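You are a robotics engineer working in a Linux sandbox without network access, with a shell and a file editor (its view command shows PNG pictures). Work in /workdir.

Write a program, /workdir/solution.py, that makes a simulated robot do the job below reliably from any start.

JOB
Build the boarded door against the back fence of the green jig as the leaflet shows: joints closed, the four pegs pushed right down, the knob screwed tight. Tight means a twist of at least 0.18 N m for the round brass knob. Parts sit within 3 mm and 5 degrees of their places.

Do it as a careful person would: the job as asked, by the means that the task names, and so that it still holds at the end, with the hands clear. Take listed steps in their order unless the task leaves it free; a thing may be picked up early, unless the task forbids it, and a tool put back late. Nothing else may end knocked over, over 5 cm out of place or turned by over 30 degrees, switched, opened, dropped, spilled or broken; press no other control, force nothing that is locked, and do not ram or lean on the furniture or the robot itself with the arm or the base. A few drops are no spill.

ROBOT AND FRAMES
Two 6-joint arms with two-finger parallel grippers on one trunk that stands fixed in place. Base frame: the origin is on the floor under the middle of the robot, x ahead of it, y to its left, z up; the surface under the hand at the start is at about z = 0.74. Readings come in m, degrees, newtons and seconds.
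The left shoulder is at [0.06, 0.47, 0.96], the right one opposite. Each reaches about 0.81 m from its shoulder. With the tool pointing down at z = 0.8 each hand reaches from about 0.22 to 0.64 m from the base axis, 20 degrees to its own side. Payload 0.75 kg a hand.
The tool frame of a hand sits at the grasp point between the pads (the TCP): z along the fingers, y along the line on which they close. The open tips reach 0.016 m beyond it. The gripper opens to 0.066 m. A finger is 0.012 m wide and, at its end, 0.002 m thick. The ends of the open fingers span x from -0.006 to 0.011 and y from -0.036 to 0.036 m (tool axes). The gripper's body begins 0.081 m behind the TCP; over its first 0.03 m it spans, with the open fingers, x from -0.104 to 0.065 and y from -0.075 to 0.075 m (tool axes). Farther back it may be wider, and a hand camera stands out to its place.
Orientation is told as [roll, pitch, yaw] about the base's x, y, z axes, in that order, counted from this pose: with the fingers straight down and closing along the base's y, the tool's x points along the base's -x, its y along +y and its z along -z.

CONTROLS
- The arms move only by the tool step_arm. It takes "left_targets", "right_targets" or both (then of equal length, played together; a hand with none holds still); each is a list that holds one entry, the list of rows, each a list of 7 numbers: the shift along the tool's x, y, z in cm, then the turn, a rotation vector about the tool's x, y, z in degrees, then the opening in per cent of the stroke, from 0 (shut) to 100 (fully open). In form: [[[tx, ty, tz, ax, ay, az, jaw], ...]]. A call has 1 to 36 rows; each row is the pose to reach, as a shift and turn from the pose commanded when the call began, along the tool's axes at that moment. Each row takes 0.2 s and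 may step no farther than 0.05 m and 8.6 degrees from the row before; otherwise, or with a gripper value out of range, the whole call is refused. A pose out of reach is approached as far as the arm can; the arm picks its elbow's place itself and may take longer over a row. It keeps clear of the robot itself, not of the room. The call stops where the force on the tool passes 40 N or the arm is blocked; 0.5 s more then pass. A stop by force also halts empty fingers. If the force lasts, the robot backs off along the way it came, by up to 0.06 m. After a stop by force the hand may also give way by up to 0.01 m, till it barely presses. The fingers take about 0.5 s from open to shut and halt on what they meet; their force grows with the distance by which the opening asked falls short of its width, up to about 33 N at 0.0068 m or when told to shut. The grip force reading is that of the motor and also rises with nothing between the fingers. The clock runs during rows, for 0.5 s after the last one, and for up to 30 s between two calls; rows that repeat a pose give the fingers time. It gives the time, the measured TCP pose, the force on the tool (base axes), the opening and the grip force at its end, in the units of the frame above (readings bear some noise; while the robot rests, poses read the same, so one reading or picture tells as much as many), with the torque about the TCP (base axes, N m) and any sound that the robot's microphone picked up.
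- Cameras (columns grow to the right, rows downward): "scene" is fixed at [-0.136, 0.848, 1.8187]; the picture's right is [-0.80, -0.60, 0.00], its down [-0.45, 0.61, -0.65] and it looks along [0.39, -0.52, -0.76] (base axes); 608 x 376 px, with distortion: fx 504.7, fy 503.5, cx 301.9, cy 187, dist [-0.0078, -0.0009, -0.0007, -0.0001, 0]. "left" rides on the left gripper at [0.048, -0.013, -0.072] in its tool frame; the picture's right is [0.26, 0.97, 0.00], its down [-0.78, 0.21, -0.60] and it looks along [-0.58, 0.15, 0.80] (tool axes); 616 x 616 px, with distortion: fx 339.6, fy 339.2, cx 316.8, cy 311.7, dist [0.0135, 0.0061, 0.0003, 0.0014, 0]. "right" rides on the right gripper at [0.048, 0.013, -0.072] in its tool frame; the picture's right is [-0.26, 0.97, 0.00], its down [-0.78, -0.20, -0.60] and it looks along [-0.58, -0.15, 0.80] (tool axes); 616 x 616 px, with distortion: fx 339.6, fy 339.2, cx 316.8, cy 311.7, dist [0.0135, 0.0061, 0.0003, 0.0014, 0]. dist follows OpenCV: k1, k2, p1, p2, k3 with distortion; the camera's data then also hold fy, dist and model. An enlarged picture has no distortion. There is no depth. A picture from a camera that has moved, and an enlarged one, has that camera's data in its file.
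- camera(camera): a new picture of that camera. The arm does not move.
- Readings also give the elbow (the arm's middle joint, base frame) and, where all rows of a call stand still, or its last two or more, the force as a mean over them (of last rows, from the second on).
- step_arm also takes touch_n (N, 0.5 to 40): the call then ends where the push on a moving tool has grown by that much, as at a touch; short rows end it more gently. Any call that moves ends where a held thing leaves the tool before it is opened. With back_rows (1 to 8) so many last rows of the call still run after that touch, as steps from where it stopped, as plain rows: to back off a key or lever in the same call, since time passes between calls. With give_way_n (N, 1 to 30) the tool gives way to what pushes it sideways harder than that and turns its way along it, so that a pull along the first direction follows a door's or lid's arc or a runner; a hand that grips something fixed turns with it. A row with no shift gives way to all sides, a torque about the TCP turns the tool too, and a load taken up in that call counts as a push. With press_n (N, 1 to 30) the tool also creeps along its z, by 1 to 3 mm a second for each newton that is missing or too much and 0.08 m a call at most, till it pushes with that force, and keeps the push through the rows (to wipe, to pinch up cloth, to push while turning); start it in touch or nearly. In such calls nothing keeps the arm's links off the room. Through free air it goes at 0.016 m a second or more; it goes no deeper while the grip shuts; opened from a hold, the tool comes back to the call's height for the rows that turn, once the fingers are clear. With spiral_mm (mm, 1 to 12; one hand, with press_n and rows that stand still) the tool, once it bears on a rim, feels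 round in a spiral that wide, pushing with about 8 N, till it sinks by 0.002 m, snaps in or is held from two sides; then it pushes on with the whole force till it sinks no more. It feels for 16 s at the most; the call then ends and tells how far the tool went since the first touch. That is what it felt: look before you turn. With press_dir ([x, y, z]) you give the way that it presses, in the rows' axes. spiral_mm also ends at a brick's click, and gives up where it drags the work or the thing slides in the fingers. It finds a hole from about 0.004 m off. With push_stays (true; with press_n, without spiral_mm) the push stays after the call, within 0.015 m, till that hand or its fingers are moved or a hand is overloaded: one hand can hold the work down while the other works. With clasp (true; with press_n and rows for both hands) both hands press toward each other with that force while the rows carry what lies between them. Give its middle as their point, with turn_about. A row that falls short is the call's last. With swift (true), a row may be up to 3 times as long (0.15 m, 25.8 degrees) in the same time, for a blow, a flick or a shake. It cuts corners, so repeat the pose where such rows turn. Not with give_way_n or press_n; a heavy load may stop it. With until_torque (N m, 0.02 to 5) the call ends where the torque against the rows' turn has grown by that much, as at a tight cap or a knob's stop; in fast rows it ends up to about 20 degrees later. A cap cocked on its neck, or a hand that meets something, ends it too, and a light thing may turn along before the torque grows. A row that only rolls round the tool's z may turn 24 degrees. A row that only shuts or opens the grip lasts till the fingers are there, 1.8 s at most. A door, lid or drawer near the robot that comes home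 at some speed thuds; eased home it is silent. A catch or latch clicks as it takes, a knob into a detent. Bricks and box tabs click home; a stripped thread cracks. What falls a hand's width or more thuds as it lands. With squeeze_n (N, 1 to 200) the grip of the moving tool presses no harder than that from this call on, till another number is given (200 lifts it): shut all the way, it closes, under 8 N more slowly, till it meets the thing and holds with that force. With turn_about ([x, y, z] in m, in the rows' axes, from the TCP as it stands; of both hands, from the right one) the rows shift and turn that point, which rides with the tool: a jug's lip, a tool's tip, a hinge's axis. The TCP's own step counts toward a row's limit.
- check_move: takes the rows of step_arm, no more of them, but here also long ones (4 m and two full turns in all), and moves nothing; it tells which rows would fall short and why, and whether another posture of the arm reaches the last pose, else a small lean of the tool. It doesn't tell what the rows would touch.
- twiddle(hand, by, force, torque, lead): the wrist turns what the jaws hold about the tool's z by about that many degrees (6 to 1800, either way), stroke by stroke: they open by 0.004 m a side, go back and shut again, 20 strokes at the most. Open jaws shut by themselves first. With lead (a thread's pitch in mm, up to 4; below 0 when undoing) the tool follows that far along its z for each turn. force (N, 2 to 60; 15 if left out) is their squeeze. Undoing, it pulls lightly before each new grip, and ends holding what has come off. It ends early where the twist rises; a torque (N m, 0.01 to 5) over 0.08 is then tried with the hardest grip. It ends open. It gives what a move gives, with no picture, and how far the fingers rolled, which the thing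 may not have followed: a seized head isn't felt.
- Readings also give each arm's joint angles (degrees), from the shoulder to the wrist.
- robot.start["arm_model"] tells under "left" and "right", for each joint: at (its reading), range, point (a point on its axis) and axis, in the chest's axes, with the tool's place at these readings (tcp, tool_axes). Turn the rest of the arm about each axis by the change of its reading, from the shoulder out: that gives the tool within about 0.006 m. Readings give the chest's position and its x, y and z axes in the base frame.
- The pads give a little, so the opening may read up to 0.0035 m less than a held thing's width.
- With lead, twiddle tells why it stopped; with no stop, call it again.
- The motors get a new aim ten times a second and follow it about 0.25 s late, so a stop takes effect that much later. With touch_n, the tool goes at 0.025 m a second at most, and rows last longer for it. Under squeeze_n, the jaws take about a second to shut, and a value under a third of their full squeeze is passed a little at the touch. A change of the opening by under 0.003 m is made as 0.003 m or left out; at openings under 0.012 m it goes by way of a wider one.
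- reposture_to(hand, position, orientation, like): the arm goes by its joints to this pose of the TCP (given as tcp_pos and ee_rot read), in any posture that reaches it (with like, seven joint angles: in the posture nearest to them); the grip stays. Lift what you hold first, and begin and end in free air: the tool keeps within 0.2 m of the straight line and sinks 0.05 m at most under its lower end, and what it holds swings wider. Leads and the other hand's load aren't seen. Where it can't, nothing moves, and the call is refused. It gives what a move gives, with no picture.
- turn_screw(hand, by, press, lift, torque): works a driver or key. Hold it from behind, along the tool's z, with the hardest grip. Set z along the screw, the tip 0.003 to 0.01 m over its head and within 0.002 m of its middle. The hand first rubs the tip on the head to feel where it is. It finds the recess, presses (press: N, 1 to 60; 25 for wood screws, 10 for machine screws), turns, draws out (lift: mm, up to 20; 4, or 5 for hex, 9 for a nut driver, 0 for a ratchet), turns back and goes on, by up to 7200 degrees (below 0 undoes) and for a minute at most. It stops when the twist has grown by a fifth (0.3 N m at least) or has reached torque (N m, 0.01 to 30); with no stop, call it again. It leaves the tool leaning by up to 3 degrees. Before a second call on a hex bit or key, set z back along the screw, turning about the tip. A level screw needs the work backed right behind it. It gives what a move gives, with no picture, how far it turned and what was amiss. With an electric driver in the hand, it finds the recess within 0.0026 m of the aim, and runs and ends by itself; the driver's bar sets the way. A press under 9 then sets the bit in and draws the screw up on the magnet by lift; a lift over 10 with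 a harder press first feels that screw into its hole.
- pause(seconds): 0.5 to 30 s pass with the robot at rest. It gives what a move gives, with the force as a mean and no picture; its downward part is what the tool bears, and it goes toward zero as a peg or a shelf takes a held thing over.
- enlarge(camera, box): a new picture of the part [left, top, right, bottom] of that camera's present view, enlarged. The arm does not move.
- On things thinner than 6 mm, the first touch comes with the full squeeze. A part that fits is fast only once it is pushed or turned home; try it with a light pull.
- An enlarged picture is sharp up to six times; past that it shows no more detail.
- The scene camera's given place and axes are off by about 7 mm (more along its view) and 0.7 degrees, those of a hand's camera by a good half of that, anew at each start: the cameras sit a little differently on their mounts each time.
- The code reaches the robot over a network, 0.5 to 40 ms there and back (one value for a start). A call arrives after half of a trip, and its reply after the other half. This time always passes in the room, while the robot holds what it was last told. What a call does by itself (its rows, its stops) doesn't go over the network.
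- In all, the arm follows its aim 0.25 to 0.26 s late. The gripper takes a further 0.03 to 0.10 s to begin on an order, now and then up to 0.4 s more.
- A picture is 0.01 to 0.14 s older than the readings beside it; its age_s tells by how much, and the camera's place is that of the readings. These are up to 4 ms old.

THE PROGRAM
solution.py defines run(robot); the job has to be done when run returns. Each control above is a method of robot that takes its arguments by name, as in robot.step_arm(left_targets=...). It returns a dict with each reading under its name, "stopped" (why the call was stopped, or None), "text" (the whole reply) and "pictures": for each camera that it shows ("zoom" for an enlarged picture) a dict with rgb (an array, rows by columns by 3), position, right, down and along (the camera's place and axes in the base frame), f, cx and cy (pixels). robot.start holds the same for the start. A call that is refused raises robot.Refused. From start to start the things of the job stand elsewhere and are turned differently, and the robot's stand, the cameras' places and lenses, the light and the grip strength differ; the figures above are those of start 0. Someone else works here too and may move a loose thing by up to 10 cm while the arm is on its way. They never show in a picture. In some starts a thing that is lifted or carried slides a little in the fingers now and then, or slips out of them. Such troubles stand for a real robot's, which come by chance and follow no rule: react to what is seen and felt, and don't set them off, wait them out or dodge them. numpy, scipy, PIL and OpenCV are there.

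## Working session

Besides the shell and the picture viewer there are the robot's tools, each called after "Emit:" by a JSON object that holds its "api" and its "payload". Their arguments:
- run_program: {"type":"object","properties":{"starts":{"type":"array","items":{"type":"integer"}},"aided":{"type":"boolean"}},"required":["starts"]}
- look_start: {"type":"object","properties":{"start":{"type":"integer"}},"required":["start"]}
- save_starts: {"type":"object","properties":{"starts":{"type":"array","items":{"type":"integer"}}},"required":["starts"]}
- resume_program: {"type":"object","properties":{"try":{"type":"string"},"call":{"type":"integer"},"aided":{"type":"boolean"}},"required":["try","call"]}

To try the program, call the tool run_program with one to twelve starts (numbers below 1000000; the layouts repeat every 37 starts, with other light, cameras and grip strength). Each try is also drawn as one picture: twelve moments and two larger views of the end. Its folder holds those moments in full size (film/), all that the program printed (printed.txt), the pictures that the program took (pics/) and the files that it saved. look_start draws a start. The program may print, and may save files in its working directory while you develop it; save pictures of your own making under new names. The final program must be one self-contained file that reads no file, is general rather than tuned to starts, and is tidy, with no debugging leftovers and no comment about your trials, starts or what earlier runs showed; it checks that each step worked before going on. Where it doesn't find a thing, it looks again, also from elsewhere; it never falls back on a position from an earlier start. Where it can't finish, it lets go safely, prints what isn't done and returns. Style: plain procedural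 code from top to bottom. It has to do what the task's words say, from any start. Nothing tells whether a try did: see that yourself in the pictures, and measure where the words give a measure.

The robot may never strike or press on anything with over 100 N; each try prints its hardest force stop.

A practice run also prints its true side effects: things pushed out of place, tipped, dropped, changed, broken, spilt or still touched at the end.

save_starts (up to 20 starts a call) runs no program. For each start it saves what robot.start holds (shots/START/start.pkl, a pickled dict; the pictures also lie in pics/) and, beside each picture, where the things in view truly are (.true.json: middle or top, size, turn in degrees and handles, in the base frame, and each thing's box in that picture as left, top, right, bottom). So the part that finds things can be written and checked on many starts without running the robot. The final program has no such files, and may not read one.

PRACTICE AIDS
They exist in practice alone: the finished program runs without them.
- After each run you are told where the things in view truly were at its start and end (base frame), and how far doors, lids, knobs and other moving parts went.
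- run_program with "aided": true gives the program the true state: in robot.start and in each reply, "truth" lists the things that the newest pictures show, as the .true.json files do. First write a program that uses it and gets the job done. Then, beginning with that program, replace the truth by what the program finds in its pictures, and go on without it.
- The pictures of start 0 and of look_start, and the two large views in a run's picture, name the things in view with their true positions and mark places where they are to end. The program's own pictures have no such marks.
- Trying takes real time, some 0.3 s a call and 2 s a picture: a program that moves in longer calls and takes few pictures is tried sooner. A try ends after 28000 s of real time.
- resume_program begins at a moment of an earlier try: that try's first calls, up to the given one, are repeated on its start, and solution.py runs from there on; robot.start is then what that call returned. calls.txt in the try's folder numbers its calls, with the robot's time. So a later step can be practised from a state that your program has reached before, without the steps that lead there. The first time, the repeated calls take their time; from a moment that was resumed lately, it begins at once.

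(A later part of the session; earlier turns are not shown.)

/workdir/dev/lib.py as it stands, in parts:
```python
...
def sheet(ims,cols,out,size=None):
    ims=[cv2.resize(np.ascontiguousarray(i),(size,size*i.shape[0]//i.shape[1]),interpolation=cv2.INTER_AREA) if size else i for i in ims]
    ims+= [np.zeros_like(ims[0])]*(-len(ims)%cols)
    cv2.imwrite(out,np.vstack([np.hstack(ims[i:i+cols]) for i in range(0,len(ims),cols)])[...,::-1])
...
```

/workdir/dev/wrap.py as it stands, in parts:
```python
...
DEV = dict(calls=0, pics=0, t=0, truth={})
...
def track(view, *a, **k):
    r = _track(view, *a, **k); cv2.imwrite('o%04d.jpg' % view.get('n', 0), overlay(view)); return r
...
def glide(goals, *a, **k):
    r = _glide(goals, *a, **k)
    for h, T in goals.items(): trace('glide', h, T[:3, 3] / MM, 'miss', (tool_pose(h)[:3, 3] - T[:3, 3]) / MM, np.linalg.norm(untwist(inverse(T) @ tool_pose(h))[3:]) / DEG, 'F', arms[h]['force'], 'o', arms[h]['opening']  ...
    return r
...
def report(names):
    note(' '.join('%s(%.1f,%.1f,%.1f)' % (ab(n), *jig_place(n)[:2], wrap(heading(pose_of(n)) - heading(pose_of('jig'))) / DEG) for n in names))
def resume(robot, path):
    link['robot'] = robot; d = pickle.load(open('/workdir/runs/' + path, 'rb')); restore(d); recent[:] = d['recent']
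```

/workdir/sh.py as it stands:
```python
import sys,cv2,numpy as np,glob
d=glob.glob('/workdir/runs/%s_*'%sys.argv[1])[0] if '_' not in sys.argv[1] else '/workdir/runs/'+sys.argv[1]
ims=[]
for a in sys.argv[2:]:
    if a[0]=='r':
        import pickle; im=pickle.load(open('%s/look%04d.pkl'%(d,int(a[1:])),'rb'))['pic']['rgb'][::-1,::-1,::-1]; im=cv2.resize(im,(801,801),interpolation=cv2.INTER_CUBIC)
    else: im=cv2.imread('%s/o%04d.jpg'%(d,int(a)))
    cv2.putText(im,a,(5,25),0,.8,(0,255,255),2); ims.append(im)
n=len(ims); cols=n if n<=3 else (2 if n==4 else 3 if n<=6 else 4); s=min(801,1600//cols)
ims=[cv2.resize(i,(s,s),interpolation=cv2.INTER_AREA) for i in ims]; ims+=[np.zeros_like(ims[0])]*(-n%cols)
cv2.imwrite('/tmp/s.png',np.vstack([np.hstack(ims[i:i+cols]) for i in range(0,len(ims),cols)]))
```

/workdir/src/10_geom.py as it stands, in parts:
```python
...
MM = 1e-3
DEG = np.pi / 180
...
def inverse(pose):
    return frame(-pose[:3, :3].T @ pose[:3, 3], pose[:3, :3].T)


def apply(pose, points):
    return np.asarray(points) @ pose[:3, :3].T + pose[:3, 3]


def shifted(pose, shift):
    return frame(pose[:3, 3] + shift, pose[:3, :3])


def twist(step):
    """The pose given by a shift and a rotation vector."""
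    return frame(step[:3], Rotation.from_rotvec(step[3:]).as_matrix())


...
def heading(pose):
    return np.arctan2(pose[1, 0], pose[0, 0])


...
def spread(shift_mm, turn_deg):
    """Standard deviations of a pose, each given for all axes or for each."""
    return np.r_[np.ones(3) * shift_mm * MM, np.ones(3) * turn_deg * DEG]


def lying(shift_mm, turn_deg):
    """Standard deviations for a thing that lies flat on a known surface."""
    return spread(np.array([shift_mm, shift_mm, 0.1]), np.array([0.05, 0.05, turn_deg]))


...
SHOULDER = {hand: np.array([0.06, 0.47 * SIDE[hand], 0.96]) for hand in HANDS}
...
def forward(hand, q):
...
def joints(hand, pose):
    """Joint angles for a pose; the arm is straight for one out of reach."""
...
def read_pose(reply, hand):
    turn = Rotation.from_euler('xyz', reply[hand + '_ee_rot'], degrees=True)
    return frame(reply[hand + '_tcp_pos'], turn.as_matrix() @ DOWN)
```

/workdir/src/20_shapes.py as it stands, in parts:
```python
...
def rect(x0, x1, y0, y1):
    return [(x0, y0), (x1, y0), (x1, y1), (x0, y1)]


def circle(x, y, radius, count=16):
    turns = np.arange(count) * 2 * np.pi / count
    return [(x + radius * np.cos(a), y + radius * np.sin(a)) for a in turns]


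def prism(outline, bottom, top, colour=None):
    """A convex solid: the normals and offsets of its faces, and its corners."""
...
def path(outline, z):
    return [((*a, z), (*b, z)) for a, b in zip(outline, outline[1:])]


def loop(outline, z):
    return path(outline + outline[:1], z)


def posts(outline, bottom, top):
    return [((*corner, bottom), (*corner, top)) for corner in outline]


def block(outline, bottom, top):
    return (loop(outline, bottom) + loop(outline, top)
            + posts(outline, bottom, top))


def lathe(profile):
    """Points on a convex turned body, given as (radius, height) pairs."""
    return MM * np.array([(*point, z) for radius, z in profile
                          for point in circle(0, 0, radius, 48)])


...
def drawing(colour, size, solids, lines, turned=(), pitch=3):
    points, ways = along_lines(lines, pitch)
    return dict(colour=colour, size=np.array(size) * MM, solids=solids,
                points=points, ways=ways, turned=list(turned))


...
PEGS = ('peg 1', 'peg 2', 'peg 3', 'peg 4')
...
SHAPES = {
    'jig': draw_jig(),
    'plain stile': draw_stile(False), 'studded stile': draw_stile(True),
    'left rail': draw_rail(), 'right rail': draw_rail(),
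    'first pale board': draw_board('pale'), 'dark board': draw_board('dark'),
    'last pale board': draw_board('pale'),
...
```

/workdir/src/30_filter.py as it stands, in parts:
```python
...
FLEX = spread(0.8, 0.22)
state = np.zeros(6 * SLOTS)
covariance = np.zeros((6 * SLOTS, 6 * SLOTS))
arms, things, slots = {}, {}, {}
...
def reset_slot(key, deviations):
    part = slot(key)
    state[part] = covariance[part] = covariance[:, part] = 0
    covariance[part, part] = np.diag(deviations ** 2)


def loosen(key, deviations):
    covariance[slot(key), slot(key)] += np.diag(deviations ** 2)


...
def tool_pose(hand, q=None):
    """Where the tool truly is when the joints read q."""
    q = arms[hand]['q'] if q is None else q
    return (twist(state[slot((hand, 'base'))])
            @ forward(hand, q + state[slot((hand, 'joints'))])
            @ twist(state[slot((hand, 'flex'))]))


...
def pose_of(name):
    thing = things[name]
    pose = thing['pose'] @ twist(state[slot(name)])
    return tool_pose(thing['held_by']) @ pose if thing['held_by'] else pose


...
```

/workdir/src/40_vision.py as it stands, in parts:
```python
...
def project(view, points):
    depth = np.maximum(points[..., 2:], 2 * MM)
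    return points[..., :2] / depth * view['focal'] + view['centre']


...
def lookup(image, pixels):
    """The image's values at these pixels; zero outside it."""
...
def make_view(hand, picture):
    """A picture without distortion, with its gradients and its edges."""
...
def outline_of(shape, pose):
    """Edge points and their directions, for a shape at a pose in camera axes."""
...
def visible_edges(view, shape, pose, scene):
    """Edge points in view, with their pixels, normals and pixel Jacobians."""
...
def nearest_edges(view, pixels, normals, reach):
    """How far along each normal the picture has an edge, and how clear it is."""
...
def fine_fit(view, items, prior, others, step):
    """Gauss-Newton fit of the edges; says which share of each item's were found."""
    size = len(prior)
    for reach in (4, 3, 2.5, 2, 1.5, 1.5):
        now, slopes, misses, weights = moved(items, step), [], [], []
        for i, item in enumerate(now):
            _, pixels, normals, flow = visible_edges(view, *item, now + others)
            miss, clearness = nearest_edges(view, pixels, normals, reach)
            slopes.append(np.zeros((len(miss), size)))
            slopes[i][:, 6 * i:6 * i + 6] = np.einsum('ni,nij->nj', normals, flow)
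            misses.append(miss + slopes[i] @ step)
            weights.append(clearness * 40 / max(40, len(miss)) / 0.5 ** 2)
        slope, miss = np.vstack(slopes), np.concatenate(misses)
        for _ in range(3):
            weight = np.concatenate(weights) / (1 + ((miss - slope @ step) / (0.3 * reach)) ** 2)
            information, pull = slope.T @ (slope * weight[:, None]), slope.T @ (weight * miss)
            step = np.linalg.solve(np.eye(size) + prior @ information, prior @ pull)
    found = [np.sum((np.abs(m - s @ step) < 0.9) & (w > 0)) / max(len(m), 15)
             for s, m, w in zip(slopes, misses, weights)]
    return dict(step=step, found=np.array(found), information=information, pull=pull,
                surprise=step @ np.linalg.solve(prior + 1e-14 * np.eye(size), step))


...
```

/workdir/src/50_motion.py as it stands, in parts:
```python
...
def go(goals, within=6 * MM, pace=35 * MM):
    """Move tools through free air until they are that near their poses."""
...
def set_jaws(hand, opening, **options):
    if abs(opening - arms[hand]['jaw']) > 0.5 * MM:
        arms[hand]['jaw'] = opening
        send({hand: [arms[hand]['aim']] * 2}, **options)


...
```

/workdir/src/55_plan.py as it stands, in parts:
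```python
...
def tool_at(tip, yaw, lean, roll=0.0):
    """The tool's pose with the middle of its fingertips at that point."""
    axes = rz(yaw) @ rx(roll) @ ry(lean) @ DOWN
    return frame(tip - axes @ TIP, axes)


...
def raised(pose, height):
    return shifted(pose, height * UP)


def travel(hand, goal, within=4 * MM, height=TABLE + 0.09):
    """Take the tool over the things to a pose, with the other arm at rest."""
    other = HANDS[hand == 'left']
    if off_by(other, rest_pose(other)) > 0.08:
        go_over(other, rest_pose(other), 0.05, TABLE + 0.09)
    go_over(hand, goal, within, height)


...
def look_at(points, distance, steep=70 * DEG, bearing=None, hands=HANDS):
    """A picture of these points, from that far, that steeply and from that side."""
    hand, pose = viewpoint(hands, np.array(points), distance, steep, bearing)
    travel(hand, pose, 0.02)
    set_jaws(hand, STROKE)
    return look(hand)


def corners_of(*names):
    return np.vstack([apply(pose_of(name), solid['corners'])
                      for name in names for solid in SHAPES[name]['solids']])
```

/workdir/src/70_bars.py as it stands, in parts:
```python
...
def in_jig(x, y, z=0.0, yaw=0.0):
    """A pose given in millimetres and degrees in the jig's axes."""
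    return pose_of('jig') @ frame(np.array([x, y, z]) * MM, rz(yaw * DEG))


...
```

View /tmp/s.png

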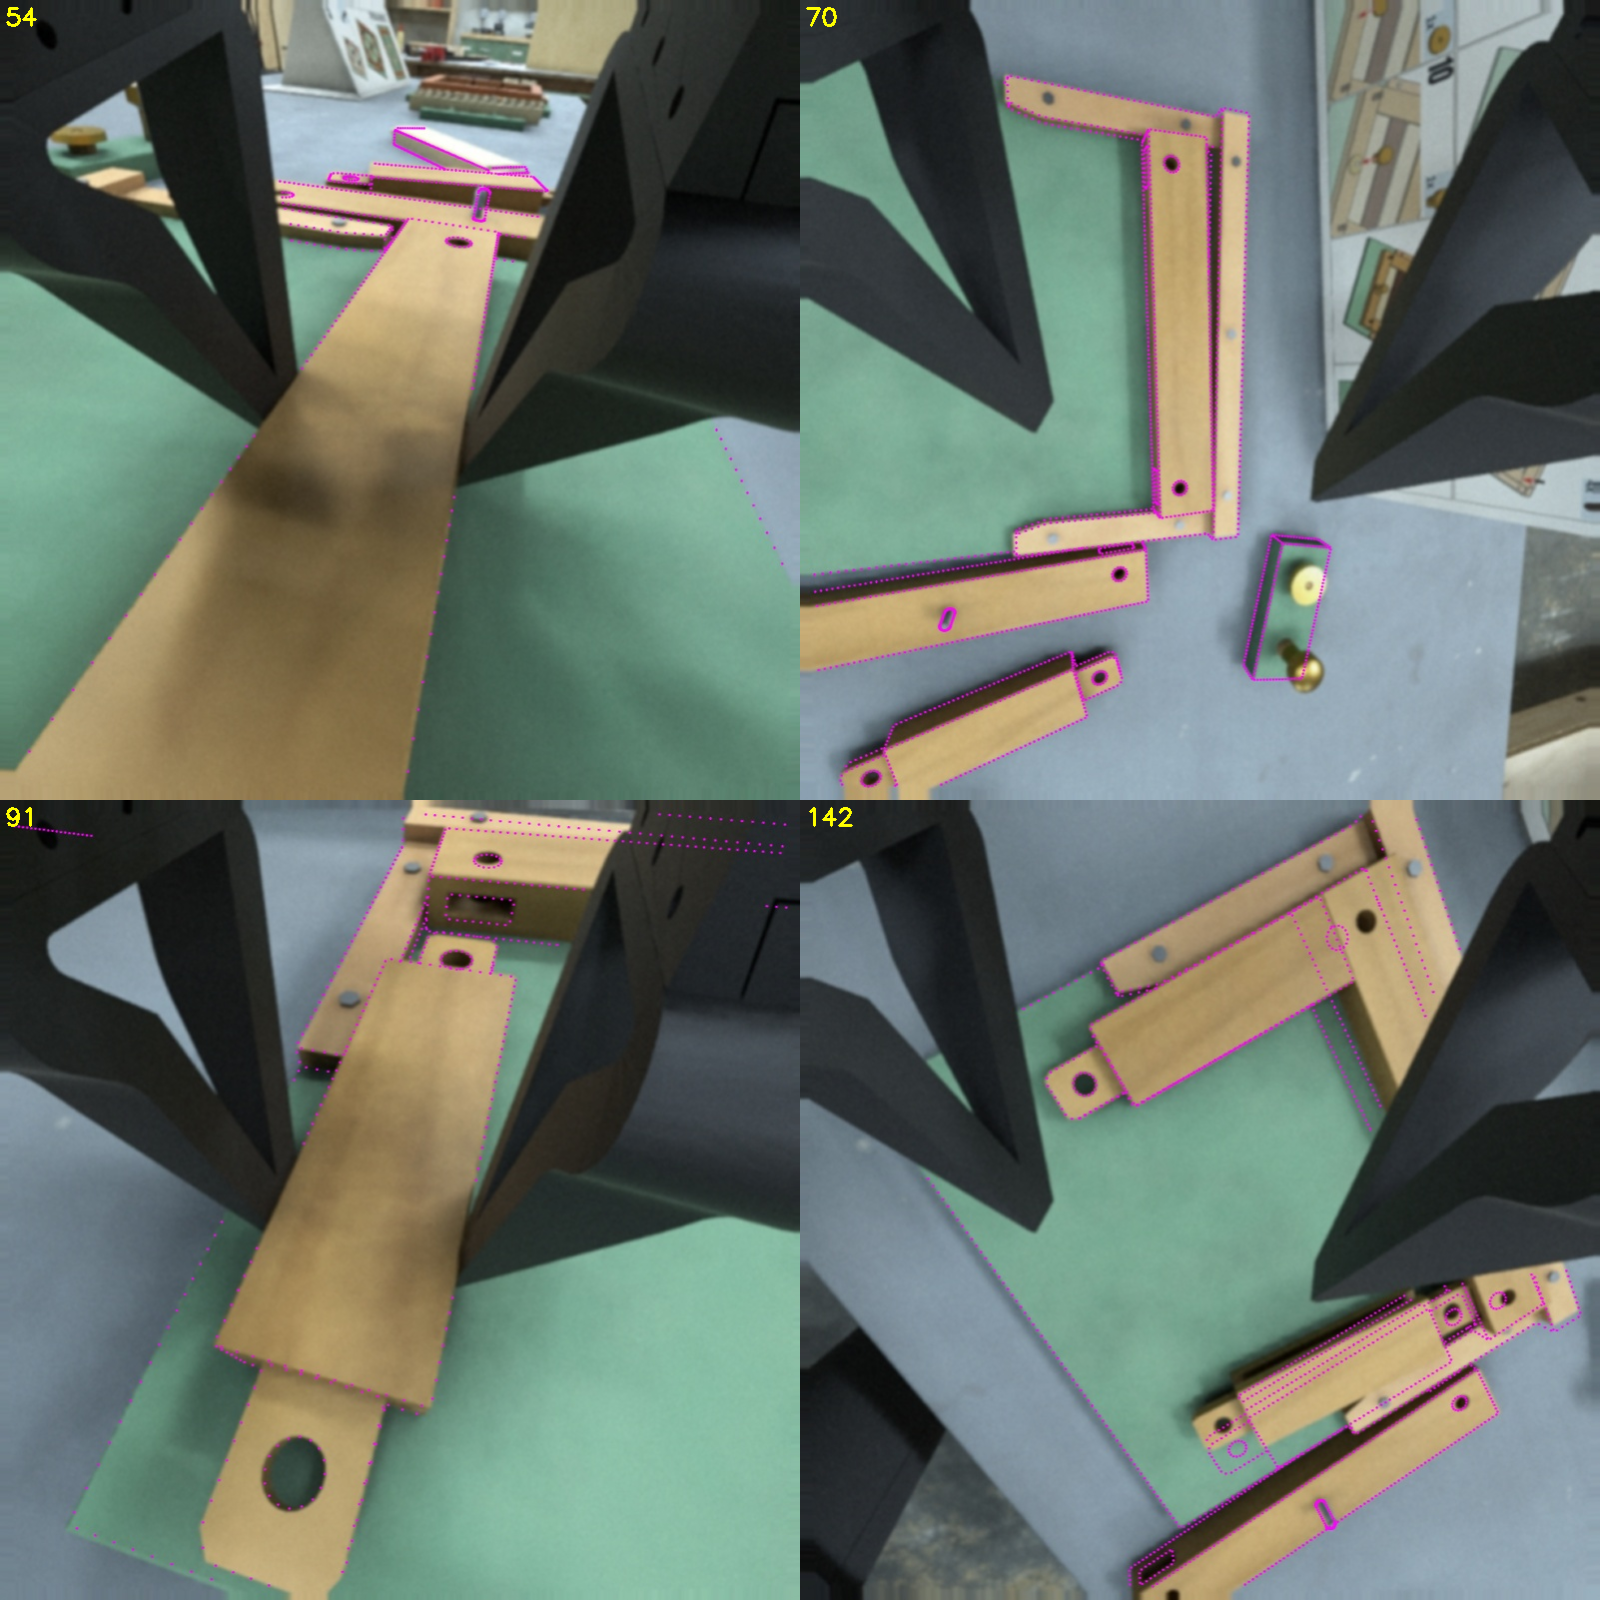

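```bash
cd /workdir; export OMP_NUM_THREADS=1; cat > dev/k1.py <<'EOF'
exec(open('/workdir/dev/lib.py').read())
def jac(h,q):
    T=forward(h,q); J=np.zeros((6,6))
    for i in range(6):
        d=np.zeros(6); d[i]=1e-6; T2=forward(h,q+d); J[:3,i]=(T2[:3,3]-T[:3,3])/1e-6; J[3:,i]=Rotation.from_matrix(T2[:3,:3]@T[:3,:3].T).as_rotvec()/1e-6
    return J
for group in ([1,2,3,5],[6,7,10,11],[13,16,18,19]):
  X=[];Y=[];Q=[]
  for k in group:
    d=pickle.load(open(f'runs/006_start{k}/log.pkl','rb'))
    for e in d['log']:
        h=e['h']; r=e['r']; q=joints(h,read_pose(r,h)); tau=jac(h,q).T@np.r_[r[h+'_contact_force'],r[h+'_moment']]
        X.append(q-e['qc']); Y.append(tau); Q.append([np.hypot(*(forward(h,q)[:2,3]-SHOULDER[h][:2])),np.sin(q[1]+q[2]),1])
  X,Y,Q=map(np.array,(X,Y,Q))
  for i in range(6):
    A=np.c_[X[:,i],Q]; c=np.linalg.lstsq(A,Y[:,i],rcond=None)[0]; print(i,c,'res %.2f'%np.std(Y[:,i]-A@c),'sd %.2f'%Y[:,i].std(), 'dq %.2f'%(X[:,i].std()/DEG))
  print()
EOF
python3 dev/k1.py; sed -n 101,165p runs/009_start0/trace.txt | cut -c1-130 | grep -v " 830\. "
```

```text
0 [27.27  0.09 -2.06  2.02] res 0.37 sd 0.39 dq 0.30
1 [-11.68   2.66  19.12 -19.34] res 0.28 sd 0.42 dq 0.79
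2 [ 32.8   -9.09  97.49 -91.3 ] res 1.09 sd 1.99 dq 0.86
3 [ 9.1   0.12 -0.33  0.26] res 0.13 sd 0.13 dq 0.22
4 [-32.75  -4.08  78.77 -75.06] res 0.75 sd 1.35 dq 0.45
5 [ 6.27  0.05  0.85 -0.84] res 0.04 sd 0.06 dq 0.43

0 [54.51 -0.09 -2.    1.95] res 0.36 sd 0.42 dq 0.23
1 [-15.48   2.8   19.54 -19.71] res 0.30 sd 0.43 dq 0.66
2 [  51.92   -7.18  111.7  -106.08] res 1.13 sd 2.06 dq 0.61
3 [10.8  -0.37 -0.63  0.78] res 0.12 sd 0.13 dq 0.17
4 [-44.95  -2.59  89.76 -86.39] res 0.78 sd 1.41 dq 0.33
5 [ 9.24  0.13  0.64 -0.69] res 0.04 sd 0.06 dq 0.29

0 [39.61  0.86  5.4  -5.6 ] res 0.33 sd 0.39 dq 0.27
1 [-16.1    2.45  16.7  -16.89] res 0.30 sd 0.46 dq 0.76
2 [ 65.29  -9.54  68.93 -63.74] res 1.01 sd 2.00 dq 0.68
3 [15.45  0.24  1.68 -1.73] res 0.12 sd 0.13 dq 0.17
4 [-36.76  -4.99  72.23 -68.32] res 0.76 sd 1.35 dq 0.38
5 [ 7.42  0.1   0.15 -0.2 ] res 0.04 sd 0.06 dq 0.36

c101 t190 glide left [390.  182.3 773.3] miss [ 1.3 -1.5  1.4] 0.2 F [ 4.6 -3.9 -3.5] o 0.0
c102 t192 glide left [391.3 180.7 804.7] miss [-0.7 -1.1 -0.4] 0.3 F [-0.4 -0.8 -4.4] o 0.0
c105 t199 glide left [449.8 133.3 935.5] miss [-0.8  0.   0.8] 0.6 F [ 6.3 -3.7 -1.2] o 0.0
c107 t200   v107 j:0.76 ps:0.23 lr:0.76 /16
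c107 t200   v107 j:0.77 lr:0.76 /7
c108 t205 glide left [ 300.  460. 1000.] miss [0.3 0.2 0.3] 0.5 F [ 4.5 -1.7  1.2] o 66.1
c110 t210 glide right [ 473.1 -189.9  807.4] miss [-0.6 -0.7 -1.3] 0.5 F [-0.5 -1.   1.8] o 66.1
c112 t211   v112 ss:0.68 lpb:0.79 kb:0.70 /4
c112 t211   v112 rr:0.86 /1
c113 t213 glide right [ 473.1 -189.9  782.3] miss [ 0.9 -0.2 -0.5] 0.2 F [1.3 1.1 1.1] o 58.0
c114 t215 glide right [ 473.1 -189.9  762.3] miss [0.2 0.4 0.4] 0.2 F [1.1 0.8 1.8] o 58.0
c120 t229 glide right [391.4 -35.5 786.4] miss [ 0.3 -0.2  0.5] 0.3 F [2.6 0.3 1.2] o 39.1
c121 t229   v121 j:0.89 /1
c121 t229   v121 rr:0.90 /1
c122 t231 glide right [391.8 -35.4 779.5] miss [ 0.1 -0.4 -0.3] 0.3 F [-4.6 -7.3  1. ] o 39.1
c123 t232 glide right [391.8 -35.4 773. ] miss [0.5 1.1 1.4] 0.3 F [-2.6 -4.7  1.7] o 39.1
c124 t232   v124 j:0.77 rr:0.88 /3
c125 t235 glide right [422.7 -35.3 773.4] miss [-2.3  2.6  0.5] 0.4 F [-6.7 -6.6  2.5] o 39.1
c127 t238 glide right [420.4 -32.6 808.8] miss [0.3 1.3 0.9] 0.3 F [ 1.9  2.3 -1.7] o 47.3
c130 t243 glide right [346.  -32.6 797.7] miss [-0.9 -0.2  0.7] 0.1 F [ 0.  -0.1  1.8] o 47.3
c132 t246 glide right [346.  -32.6 772.7] miss [-1.1 -1.3 -2. ] 0.5 F [-0.5 -0.8  1.9] o 0.0
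c133 t247 glide right [346.  -32.6 772.7] miss [-1.2 -1.4 -1.9] 0.5 F [-0.8 -0.5 -4.1] o 0.0
c134 t248 glide right [346.  -32.6 772.7] miss [ 0.1 -1.1 -0.5] 0.2 F [ 1.1 -0.1 -1.8] o 0.0
c135 t251 glide right [398.3 -32.5 772.7] miss [-34.3  17.6  -1.9] 3.0 F [-19.  -10.2   5.7] o 0.0
c136 t252 glide right [356.  -14.9 770.8] miss [0.9 2.5 2.2] 0.4 F [ 5.6  9.1 -3.5] o 0.0
c137 t254 glide right [356.9 -12.4 803. ] miss [-0.2  0.8  1.1] 0.4 F [ 0.9  1.7 -3.2] o 0.0
c140 t264 glide right [ 300. -460. 1000.] miss [-0.8 -0.1  0.4] 0.4 F [-0.9  0.8 -3.1] o 0.0
c141 t267 glide left [430.2 143.3 893.6] miss [-1.1  1.1 -2.2] 0.7 F [-4.7  2.8  0.4] o 66.1
c142 t267   v142 j:0.81 ps:0.30 lr:0.98 rr:0.30 /10
c142 t267   v142 j:0.81 lr:0.98 rr:0.30 /6
c142 t267   v142 j:0.81 lr:0.98 /3
c144 t272 glide left [455.2 437.  807.4] miss [0.  0.1 0.1] 0.3 F [ 0.5 -0.5  1.9] o 66.1
c146 t274   v146 db:0.90 p1:1.00 p2:1.00 p3:1.00 p4:0.95 pb:0.85 /9
c146 t274   v146 fpb:0.92 /0
c147 t276 glide left [455.7 437.  782.4] miss [-0.5 -0.5 -0.3] 0.3 F [-0.2 -1.4  3. ] o 58.0
c148 t277 glide left [455.7 437.  762.4] miss [-0.6 -0.4 -0.5] 0.3 F [ 0.7 -0.3  2. ] o 58.0
c154 t289 glide left [374.6  78.8 785.6] miss [ 0.1 -0.3  1.1] 0.2 F [-1.6  1.5  2.9] o 38.6
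c155 t289   v155 j:0.91 /3
c155 t289   v155 fpb:0.88 /1
c156 t291 glide left [374.9  77.4 777.6] miss [ 2.  -2.   2.9] 0.6 F [-2.9  4.7  3.7] o 38.6
c157 t292 glide left [374.9  77.4 777.6] miss [ 2.  -1.9  2.1] 0.7 F [ 0.3 -1.4  4.4] o 38.6
c158 t293 glide left [374.9  77.4 777.6] miss [ 1.3 -1.2  1.9] 0.5 F [0.4 0.3 3.6] o 38.6
c159 t294 glide left [374.9  77.4 777.6] miss [ 0.6 -0.7  1.7] 0.2 F [-1.1  2.3  3.3] o 38.6
c160 t295 glide left [374.9  77.4 777.6] miss [ 0.7 -0.7  1.6] 0.2 F [-0.6  1.3  6.6] o 38.6
c161 t296 glide left [374.9  77.4 777.6] miss [ 0.7 -0.8  1.6] 0.2 F [ 1.3 -1.9  7.7] o 38.6
c162 t297 glide left [374.9  77.4 777.6] miss [ 0.8 -0.8  1.5] 0.2 F [ 0.5 -0.2  8.7] o 38.6
c163 t298 glide left [374.9  77.4 777.6] miss [ 0.4 -0.7  1. ] 0.4 F [ 0.8 -2.7  9.5] o 38.6
c164 t299 glide left [374.9  77.4 771.1] miss [ 1.6 -2.1  6.8] 0.5 F [-4.7  5.5 13.5] o 38.6
c165 t299   v165 j:0.96 fpb:0.47 /6
c165 t299   v165 j:0.96 /5
c166 t303 glide left [451.9  77.5 771.5] miss [-28.7 -16.3   5.8] 4.8 F [-24.4  15.2  21.4] o 39.1
c168 t306 glide left [444.3  72.1 804.5] miss [-0.6  1.2 -2.6] 0.7 F [ 1.  -1.1 -2.5] o 47.3
c171 t314 glide left [387.1  57.8 799.5] miss [-1.   2.6 -4.2] 0.5 F [0.1 0.4 1.4] o 47.3
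```

```bash
cd /workdir; grep STOP runs/009_start0/trace.txt | head -1; cat >> dev/wrap.py <<'EOF'
_send = send
def send(aims, **k):
    r = _send(aims, **k)
    with open('sends.pkl', 'ab') as f:
        for h in aims: a = arms[h]; pickle.dump(dict(n=DEV['calls'], hand=h, aim=aims[h][-1], q=a['q'], F=a['force'], M=a['moment'], ways=a.get('ways'), learnt=a['learnt'].copy(), stopped=r), f)
    return r
EOF
cat > dev/x3.py <<'EOF'
def run(robot):
    resume(robot, '009_start0/cp_plain_stile.pkl'); h = 'left'
    def show(T):
        a = arms[h]; print((a['aim'] - a['q']) / DEG, (tool_pose(h)[:3, 3] - T[:3, 3]) / MM, a['force'], a['moment'] * 10)
    T = tool_at(in_jig(-58, 0, 10)[:3, 3], -.6, -20 * DEG)
    travel(h, raised(T, 25 * MM)); set_jaws(h, 0); go({h: T}, 1.5 * MM)
    for d in (6, 12, 16, 20, 24, 28, 32):
        glide({h: shifted(T, [d * MM, 0, 0])}, 6 * MM); show(T)
    go({h: T}, 1); v = look_at(corners_of('plain stile'), .22, hands=[h]); loosen('plain stile', lying(3, 2)); track(v, ['jig', 'plain stile']); report(['plain stile'])
    T = tool_at(in_jig(-150, 50, 0)[:3, 3], -.6, -5 * DEG)
    travel(h, raised(T, 25 * MM)); set_jaws(h, 0); go({h: raised(T, 6 * MM)}, 1.5 * MM)
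    for d in (-2, 0, 2, 4, 8, 12, 16):
        glide({h: raised(T, -d * MM)}, 4 * MM); show(T)
    q0 = arms[h]['aim'].copy()
    for j, amt in ((0, .5), (0, 1), (0, 2), (0, 3)):
        q = q0.copy(); q[j] += amt * DEG; send({h: [q, q]}); show(T)
    go({h: raised(T, 30 * MM)}, 1)
EOF
./mk x3
```

```text
c176 t322 STOP stopped in row 13 (left hand): the force on the tool passed its limit at 45 N (the readings are from after the stop); the commanded pose is now the measured one
```

Emit:
{"api": "resume_program", "payload": {"try": "009_start0", "call": 70, "aided": true}}

```text
start 0: the program ran to its end; ended at 209 s after 39 calls; force stops 1, the hardest at 40 N; side effects: none; picture: runs/010_start0/film.png
truly, at the start (base frame, m): plain stile middle [0.47, 0.273, 0.75], turned 2.0 degrees; studded stile middle [0.416, -0.109, 0.758], turned 3.0 degrees; door rail middle [0.427, 0.367, 0.75], turned -85.0 degrees; door rail middle [0.439, -0.198, 0.75], turned -76.0 degrees; pale door board middle [0.45, 0.437, 0.748], turned -2.0 degrees; dark door board middle [0.456, 0.523, 0.748], turned 10.0 degrees; pale door board middle [0.461, -0.344, 0.748], turned 129.0 degrees; walnut peg middle [0.635, 0.482, 0.764], turned -92.0 degrees; walnut peg middle [0.634, 0.448, 0.764], turned -92.0 degrees; walnut peg middle [0.633, 0.414, 0.764], turned -92.0 degrees; walnut peg middle [0.632, 0.38, 0.764], turned -92.0 degrees; brass knob rose middle [0.677, -0.125, 0.768], turned -101.0 degrees; round brass knob middle [0.665, -0.183, 0.781], turned -101.0 degrees; knob block middle [0.671, -0.154, 0.755], turned -101.0 degrees
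truly, at the end (base frame, m): plain stile middle [0.575, 0.074, 0.762], turned -90.0 degrees; studded stile middle [0.416, -0.109, 0.758], turned 3.0 degrees; door rail middle [0.427, 0.367, 0.75], turned -85.0 degrees; door rail middle [0.439, -0.198, 0.75], turned -76.0 degrees; pale door board middle [0.45, 0.437, 0.748], turned -2.0 degrees; dark door board middle [0.456, 0.523, 0.748], turned 10.0 degrees; pale door board middle [0.461, -0.344, 0.748], turned 129.0 degrees; walnut peg middle [0.635, 0.482, 0.764], turned -92.0 degrees; walnut peg middle [0.634, 0.448, 0.764], turned -92.0 degrees; walnut peg middle [0.633, 0.414, 0.764], turned -92.0 degrees; walnut peg middle [0.632, 0.38, 0.764], turned -92.0 degrees; brass knob rose middle [0.677, -0.125, 0.768], turned -101.0 degrees; round brass knob middle [0.665, -0.183, 0.781], turned -101.0 degrees; short lattice strip middle [0.465, -0.614, 0.758], turned 0.0 degrees; leaflet middle [0.788, 0.163, 0.873], turned -85.0 degrees; short lattice strip middle [0.465, -0.648, 0.758], turned 0.0 degrees
[ 0.3 -0.5 -1.   0.2 -0.1 -0. ] [ 4.6 -0.4 -0.3] [-8.1  6.8  2.3] [ 0.3 -0.1  0. ]
[ 0.7 -0.3 -1.3  0.4 -1.2  0. ] [ 5.  -0.5 -0.5] [-17.9  14.5   7. ] [-0.6 -1.2  1. ]
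[ 0.5 -0.6 -0.9  0.3 -0.6 -0.2] [13.6 -1.7 -0.6] [-5.2  3.1  3.6] [1.2 1.3 0.3]
[ 0.8 -0.2 -1.5  0.3 -0.5  0.1] [13.8 -1.6 -0.7] [-14.5   8.2   5.5] [-0.1  0.   0.6]
[ 0.9 -0.1 -1.5  0.4 -1.5  0.3] [14.  -1.8 -0.7] [-20.5  13.3   9.3] [ 0.4 -0.9  0.6]
[ 1.2 -0.1 -1.5  0.4 -2.7  0.7] [14.4 -2.  -1. ] [-22.3  14.1  15.2] [2.4 2.2 1.6]
   STOP stopped in row 6 (left hand): the force on the tool passed its limit at 40 N (the readings
[0. 0. 0. 0. 0. 0.] [12.8 -5.8 -0.9] [ 3.3 -4.8  1.7] [-1.   1.4 -0.5]
   ps(-17.5,-1.6,89.9)
[-0.3  1.  -0.  -0.2  0.  -0. ] [ 0.7 -0.3  2.4] [ 0.6 -0.5  3.8] [0.5 0.5 0.4]
[-0.4  1.1 -0.5 -0.1 -0.4 -0.1] [ 0.8 -0.3  2.3] [-5.1  5.8  4.4] [ 0.3  0.1 -0.1]
[-0.7  1.3  0.3 -0.1 -0.8 -0.1] [ 1.  -0.4  2.2] [ 0.1  1.3 13.2] [ 2.5  2.4 -0.6]
[-0.7  1.5  0.3  0.  -1.  -0.1] [ 1.  -0.4  2.2] [-0.2  1.5 14. ] [ 2.8  2.9 -0.6]
[-0.6  2.   0.2 -0.2 -1.4  0.1] [ 0.9 -0.4  2.1] [-5.6  6.4 17.2] [2.3 3.4 0.4]
[-0.1  2.6  0.  -0.2 -1.6 -0. ] [ 1.1 -0.3  2.1] [-10.    8.   22.6] [ 3.1  3.5 -0.3]
[-0.6  3.  -0.7 -0.1 -2.1  0. ] [ 1.2 -0.4  2. ] [-14.3  13.2  27.8] [4.1 5.5 0.3]
[-0.2  2.9 -0.7  0.  -2.1 -0.2] [ 1.3 -0.4  1.8] [-15.5  14.6  27.8] [3.6 4.1 0. ]
[ 0.3  2.9 -0.7  0.  -2.1 -0.1] [ 1.3 -0.3  1.8] [-16.1  11.3  28.3] [ 4.3  6.3 -0.1]
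[ 1.3  2.9 -0.7  0.  -2.1 -0. ] [ 1.3 -0.2  1.8] [-19.9  12.7  28.4] [ 3.6  4.7 -0.5]
[ 2.2  3.  -0.8  0.4 -2.   0. ] [ 1.4 -0.1  1.8] [-21.8  10.7  28.5] [ 3.9  4.9 -0.4]
```

```bash
cd /workdir; ls runs/010_start0/*.jpg; grep " v" runs/010_start0/trace.txt; n=$(ls runs/010_start0/o*.jpg | head -1 | sed 's/.*o0*\([0-9]*\).jpg/\1/'); python3 sh.py 010 $n r$n; cat > dev/pp.py <<'EOF'
exec(open('/workdir/dev/lib.py').read())
def load(path):
    global D
    D=d=pickle.load(open(path,'rb')); state[:]=d['state']; covariance[:]=d['covariance']
    for a,b in ((arms,'arms'),(things,'things'),(slots,'slots')): a.clear(); a.update(d[b])
    if 'pic' in d: return make_view(d['hand'],d['pic'])
EOF
python3 -c "
exec(open('dev/pp.py').read())
load('runs/009_start0/cp_plain_stile.pkl'); print(pose_of('jig')[:3,3]*1e3, heading(pose_of('jig'))/DEG, pose_of('plain stile')[:3,3]*1e3)
for n in (70,107,142):
  load('runs/009_start0/look%04d.pkl'%n); print([(t['centre'],t['yaw']) for t in D['seen'] if t['name']=='plain stile'])
"
```

```text
runs/010_start0/o0089.jpg
c89 t178   v89 j:0.59 ps:0.71 /14
c89 t178   v89 ps:0.90 /11
[591.92  75.28 751.89] 0.0877220198436337 [566.16  75.17 751.93]
[([0.566, 0.075, 0.762], -87.0)]
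[([0.575, 0.074, 0.762], -90.0)]
[([0.575, 0.074, 0.762], -90.0)]
```

View /tmp/s.png

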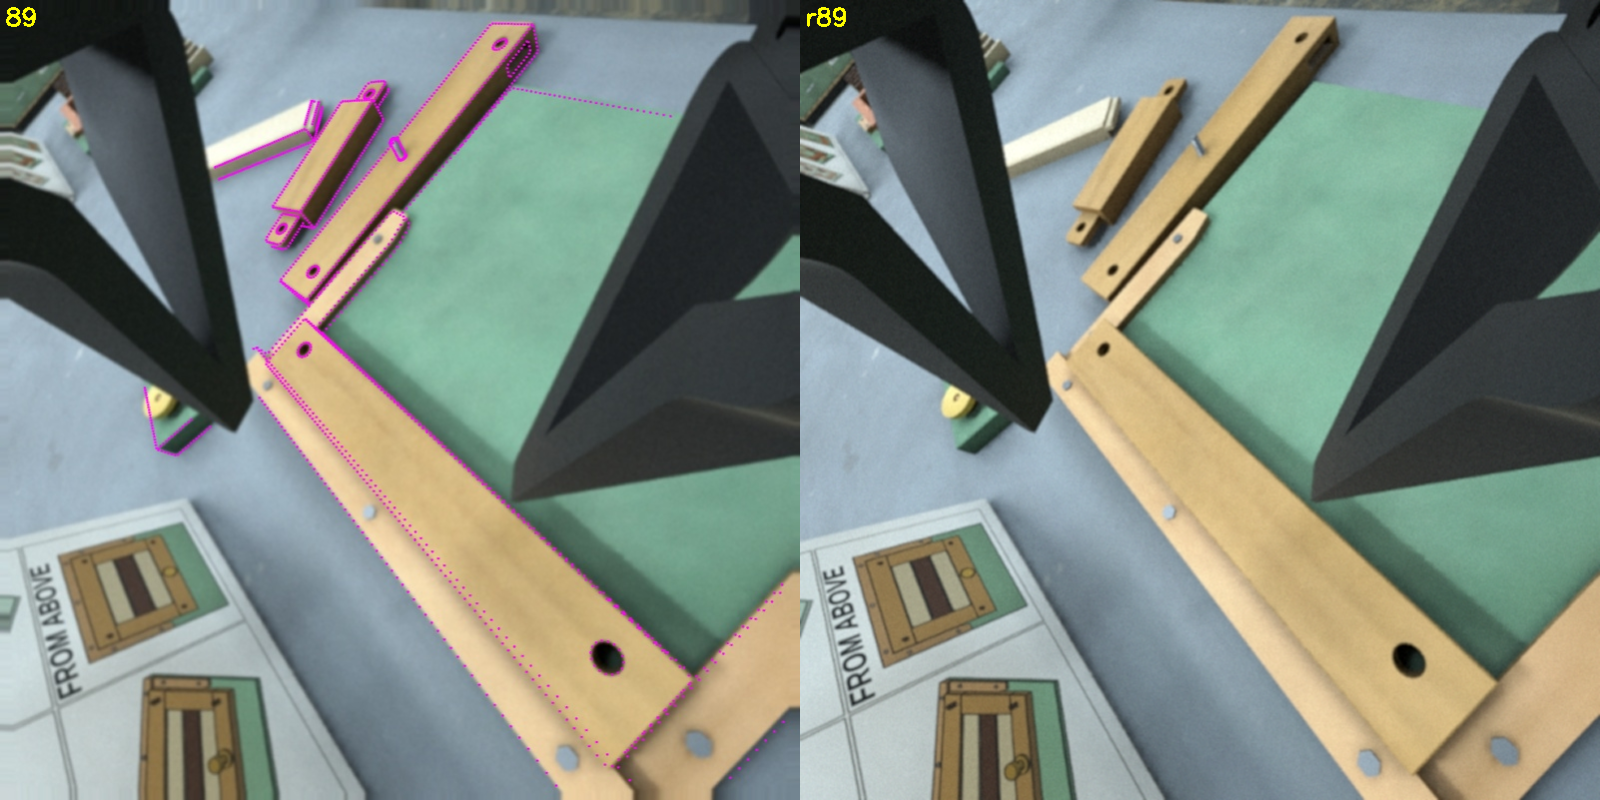

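```bash
cd /workdir; export OMP_NUM_THREADS=1; cat > dev/j1.py <<'EOF'
exec(open('/workdir/dev/pp.py').read())
ns=(4,6,10,13,16,18,21,23,25,27,32,34)
V=[load('runs/009_start0/look%04d.pkl'%n) for n in ns]
load('runs/009_start0/cp_survey.pkl'); J=pose_of('jig'); S0=state.copy(); C0=covariance.copy()
for v in V:
    state[:]=S0; covariance[:]=C0; reset_slot((v['hand'],'flex'),FLEX); track(v,list(n for n in things if n not in PEGS))
def section(axis,a0,a1,runs,z0=-16,z1=28):
    A=np.arange(a0,a1,.1); Z=np.arange(z1,z0,-.1); tot=0; cnt=0
    for v in V:
        g=np.sqrt((v['dx']**2+v['dy']**2).sum(2)); acc=0; w=0
        for r in runs:
            P=np.zeros((len(Z),len(A),3)); P[...,axis]=A; P[...,1-axis]=r; P[...,2]=Z[:,None]
            px=project(v,apply(inverse(v['camera'])@J,P*MM)); c=lookup(v['clear'],px); acc=acc+lookup(g,px)*c; w=w+c
        if w.min()>2:
            m=acc/w; m=m-cv2.GaussianBlur(m,(0,0),12); tot=tot+np.tanh(m.clip(0)/2); cnt+=1
    im=cv2.cvtColor((255*tot/tot.max()).astype(np.uint8),cv2.COLOR_GRAY2BGR); im=cv2.resize(im,None,fx=1.3,fy=1.3)
    for a in np.arange(np.ceil(a0/4)*4,a1,4): u=int((a-a0)*13); im[::5,u]=(0,200,255); cv2.putText(im,'%d'%a,(u,12),0,.4,(0,255,255))
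    for z in np.arange(z0,z1,4): u=int((z1-z)*13)-1; im[u,::5]=(0,200,255); cv2.putText(im,'%d'%z,(0,u),0,.4,(0,255,255))
    return im
ims=[section(0,-10,30,np.arange(-120,121,15)),section(1,120,160,np.arange(-105,-10,10)),section(1,-160,-120,np.arange(-105,-10,10))]
cv2.imwrite('/tmp/s.png',np.hstack(ims))
EOF
python3 dev/j1.py
```

```text
(no output)
```

View /tmp/s.png

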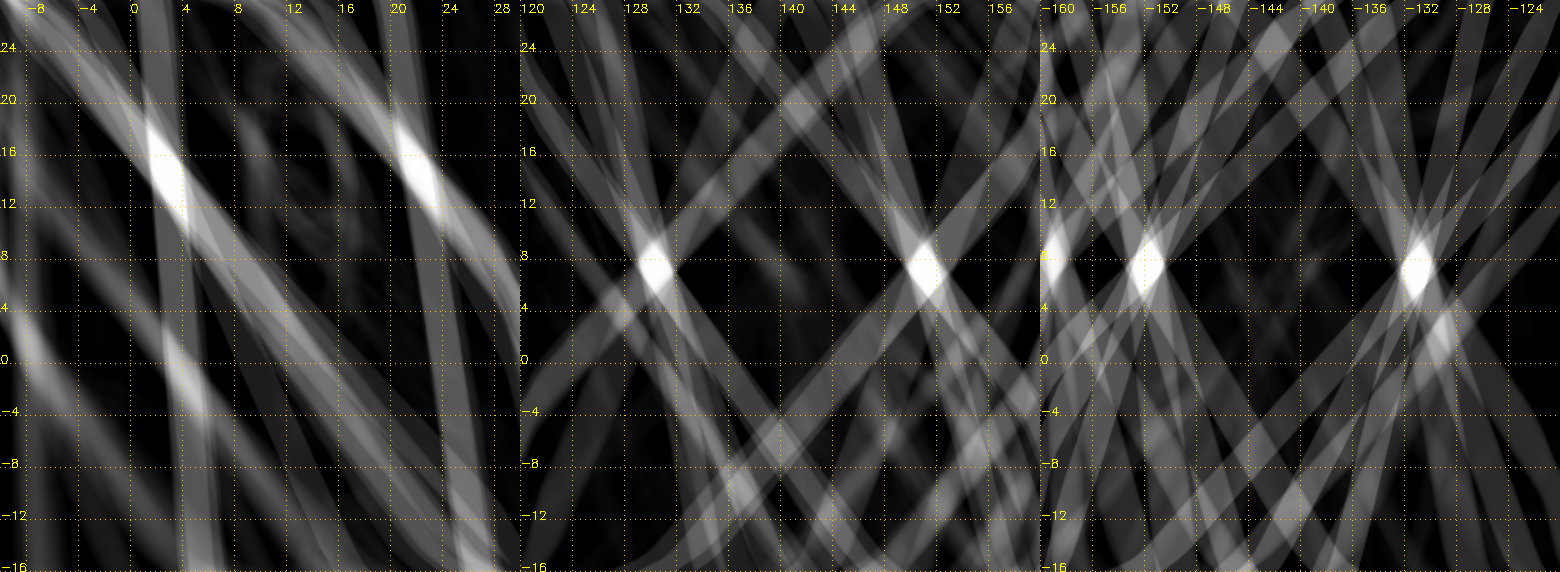

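```bash
cd /workdir; export OMP_NUM_THREADS=1; cat > dev/fitdim.py <<'EOF'
exec(open('/workdir/dev/pp.py').read())
def fitdim(V,builders,P,free_things,iters=(3,2.5,2,1.5,1.5,1.2),sig=2.0):
    """V: views with 'camera' and 'poses' (name->pose). builders: name -> f(P). joint GN on P, cameras, thing poses."""
    keys=list(P); nk=len(keys); P0=dict(P); names=list(free_things); N=nk+6*len(names)+6*len(V)
    prior=np.r_[np.full(nk,sig),*[free_things[n] for n in names],*[spread(2,.6)]*len(V)]; x=np.zeros(N)
    for reach in iters:
        P={k:P0[k]+x[i] for i,k in enumerate(keys)}
        for n,b in builders.items(): SHAPES[n]=b(P)
        pert={n:[b({**P,k:P[k]+1e-3}) for k in keys] for n,b in builders.items()}
        H=np.diag(1/prior**2); g=-x/prior**2; tot=[]
        for j,v in enumerate(V):
            cs=slice(nk+6*len(names)+6*j,nk+6*len(names)+6*j+6); C=v['camera']@twist(x[cs])
            ps={n:(T@twist(x[nk+6*names.index(n):][:6]) if n in names else T) for n,T in v['poses'].items()}
            sc=[(SHAPES[n],inverse(C)@T) for n,T in ps.items()]
            for n,(sh,T) in zip(ps,sc):
                if n not in names: continue
                pts,px,nr,flow=visible_edges(v,sh,T,sc)
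                if len(pts)<8: continue
                miss,cl=nearest_edges(v,px,nr,reach); A=np.zeros((len(pts),N)); i=nk+6*names.index(n)
                A[:,i:i+6]=np.einsum('ni,nij->nj',nr,flow)
                for a,st in enumerate(1e-6*np.eye(6)): A[:,cs.start+a]=((project(v,apply(inverse(twist(st))@T,pts))-px)*nr).sum(1)/1e-6
                if n in builders:
                    allp=outline_of(sh,T)[0]; idx=np.array([np.argmin(((allp-p)**2).sum(1)) for p in pts])
                    for a,s2 in enumerate(pert[n]):
                        p2=outline_of(s2,T)[0]
                        if len(p2)==len(allp) and np.abs(p2-allp).max()<1e-4: A[:,a]=((project(v,apply(T,p2[idx]))-px)*nr).sum(1)/1e-3
                w=cl/(1+(miss/(.3*reach))**2)*min(1,60/len(pts))/.5**2; H+=A.T@(A*w[:,None]); g+=A.T@(w*miss); tot.append(np.mean((abs(miss)<.9)&(cl>0)))
        x+=np.linalg.solve(H,g)
    sd=np.sqrt(np.diag(np.linalg.inv(H))); P={k:P0[k]+x[i] for i,k in enumerate(keys)}
    print(' '.join('%s %.2f±%.2f'%(k,P[k],sd[i]) for i,k in enumerate(keys)),'found %.2f'%np.mean(tot))
    for j,v in enumerate(V):
        v['camera']=v['camera']@twist(x[nk+6*len(names)+6*j:][:6]); v['poses']={n:(T@twist(x[nk+6*names.index(n):][:6]) if n in names else T) for n,T in v['poses'].items()}
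    return P
def show(v,scale=1.3,box=None):
    im=cv2.resize(v['rgb'].clip(0,255).astype(np.uint8),None,fx=scale,fy=scale,interpolation=cv2.INTER_CUBIC); sc=[(SHAPES[n],inverse(v['camera'])@T) for n,T in v['poses'].items()]
    for s,T in sc:
        for a,b in (visible_edges(v,s,T,sc)[1]+.5)*scale-.5: cv2.circle(im,(int(a*16),int(b*16)),12,(255,0,255),-1,cv2.LINE_AA,4)
    if box is not None:
        c=(project(v,apply(inverse(v['camera']),box[0]))*scale).astype(int); r=box[1]; im=np.pad(im,((r,r),(r,r),(0,0)))[c[1]:c[1]+2*r,c[0]:c[0]+2*r]
    return im[::-1,::-1]
EOF
cat > dev/j2.py <<'EOF'
exec(open('/workdir/dev/fitdim.py').read())
ns=(4,6,10,13,16,18,21,23,25,27,32,34,41)
V=[load('runs/009_start0/look%04d.pkl'%n) for n in ns]
load('runs/009_start0/cp_survey.pkl'); S0=state.copy(); C0=covariance.copy(); PS={n:pose_of(n) for n in things}; PS['jig']=shifted(PS['jig'],[.003,0,0])
for v in V:
    state[:]=S0; covariance[:]=C0; reset_slot((v['hand'],'flex'),FLEX); track(v,list(n for n in things if n not in PEGS)); v['poses']=PS
def jig(P):
    W=P['W']; plate, back = rect(P['front'], P['bx'], -W, W), rect(0, P['bx'], -P['BW'], P['BW'])
    solids = [prism(plate, -12, 0), prism(back, 0, P['bh'], 'fence')]
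    lines = block(plate, -12, 0) + loop(back, P['bh']) + posts(back, 0, P['bh'])+path([(0, -131), (0, 131)], 0)
    for side in (-1, 1):
        fence = [(x, side * y) for x, y in ((0, P['in']), (P['lead'], P['in']), (P['end'], P['wide']), (P['end'], P['out']), (0, P['out']))]
        solids.append(prism(fence, 0, P['sh'], 'fence')); lines += path(fence, P['sh']) + path(fence[:4], 0) + posts(fence[2:4], 0, P['sh'])
    return drawing('green', (280, 303, 20), solids, lines, pitch=4)
def stile(P,studded):
    body = rect(-P['sl'], P['sl'], -P['sw'], P['sw']); lines = block(body, 0, P['st'])
    for x in (-P['hx'], P['hx']):
        lines += loop(circle(x, P['hy'], P['hr']), P['st'])
        mouth = [(a, P['sw'], z) for a, z in rect(x - P['mw'], x + P['mw'], P['m0'], P['m1'])]
        lines += list(zip(mouth, mouth[1:] + mouth[:1]))
    return drawing('wood', (260, 40, 20), [prism(body, 0, P['st'])], lines, [lathe([(3, 20), (3, 34), (2, 35)])] if studded else [])
def rail(P):
    body = rect(-P['rl'], P['rl'], -P['rw'], P['rw']); solids = [prism(body, 0, P['rt'])]
    lines = loop(body, 0) + loop(body, P['rt']) + posts(body[:2], 0, 20)+path(body[2:], 6.3) + path(body[2:], 13.7)
    for end in (-1, 1):
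        L,w,c=P['tl'],P['tw'],P['tc']; tenon = [(end * x, y) for x, y in ((60, -w), (L-c, -w), (L, c-w), (L, w-c), (L-c, w), (60, w))]
        solids.append(prism(tenon, P['t0'], P['t1'])); lines += loop(tenon, P['t1']) + path(tenon, P['t0'])+ loop(circle(end * P['thx'], 0, P['thr']), P['t1'])
    return drawing('wood', (180, 40, 20), solids, lines)
def board(P,colour):
    body, top = rect(-P['bl'],P['bl'], -P['bw'],P['bw']), rect(-P['bl'],P['bl'], -18, 18)
    lines = loop(body, 0) + posts(body, 0, 14)+path(body[:2], P['bs']) + path(body[2:], P['bs'])+path(top[1:3], P['bt']) + path([top[3], top[0]], P['bt'])
    for end in (-1, 1):
        for z in (P['g0'], P['g1']): lines += path([(end * P['gl'], -17), (end * P['gl'], 17)], z)
    return drawing(colour, (192, 40, 16), [prism(body, 0, P['bs']), prism(top, 0, P['bt']), prism(rect(-P['gl'],P['gl'], -17, 17), P['g0'], P['g1'])], lines)
P=dict(W=151.2,front=-263,bx=19.7,BW=151.2,bh=14.5,lead=-119,end=-139,wide=136.5,out=151.2,sh=8,sl=130,sw=20,st=20,hx=110,hy=5,hr=5.25,mw=12.5,m0=5.5,m1=14.5,rl=60,rw=20,rt=20,tl=90,tw=12,tc=3,t0=6.7,t1=13.3,thx=75,thr=5.3,bl=89.3,bw=20,bs=14,bt=16,g0=7,g1=13,gl=96); P['in']=130.7
B={'jig':jig,'plain stile':lambda P:stile(P,0),'studded stile':lambda P:stile(P,1),'left rail':rail,'right rail':rail,'dark board':lambda P:board(P,'dark'),'first pale board':lambda P:board(P,'pale'),'last pale board':lambda P:board(P,'pale')}
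if __name__=='__main__':
    F={n:lying(.7,.5) for n in PS if n not in PEGS}; F['jig']=lying(2,.5)
    P=fitdim(V,B,P,F); print(V[0]['poses']['jig'][:3,3]*1e3)
    sheet([show(V[i]) for i in(1,8)],2,'/tmp/s.png')
EOF
python3 dev/j2.py
```

```text
W 152.18±0.11 front -264.87±0.18 bx 19.30±0.08 BW 152.32±0.15 bh 14.31±0.13 lead -120.13±0.59 end -140.47±0.16 wide 136.11±0.15 out 151.54±0.11 sh 7.34±0.11 sl 130.15±0.09 sw 20.04±0.02 st 19.45±0.07 hx 110.38±0.10 hy 4.80±0.09 hr 4.64±0.06 mw 13.01±0.25 m0 5.05±0.25 m1 14.16±0.35 rl 60.02±0.08 rw 20.06±0.04 rt 19.42±0.09 tl 89.99±0.14 tw 12.21±0.06 tc 3.45±0.22 t0 6.69±0.14 t1 12.94±0.11 thx 75.11±0.12 thr 4.84±0.08 bl 89.43±0.13 bw 19.96±0.03 bs 13.76±0.10 bt 16.60±0.42 g0 12.25±0.56 g1 13.06±0.36 gl 96.19±0.11 in 130.70±0.09 found 0.86
[595.27  75.   751.81]
```

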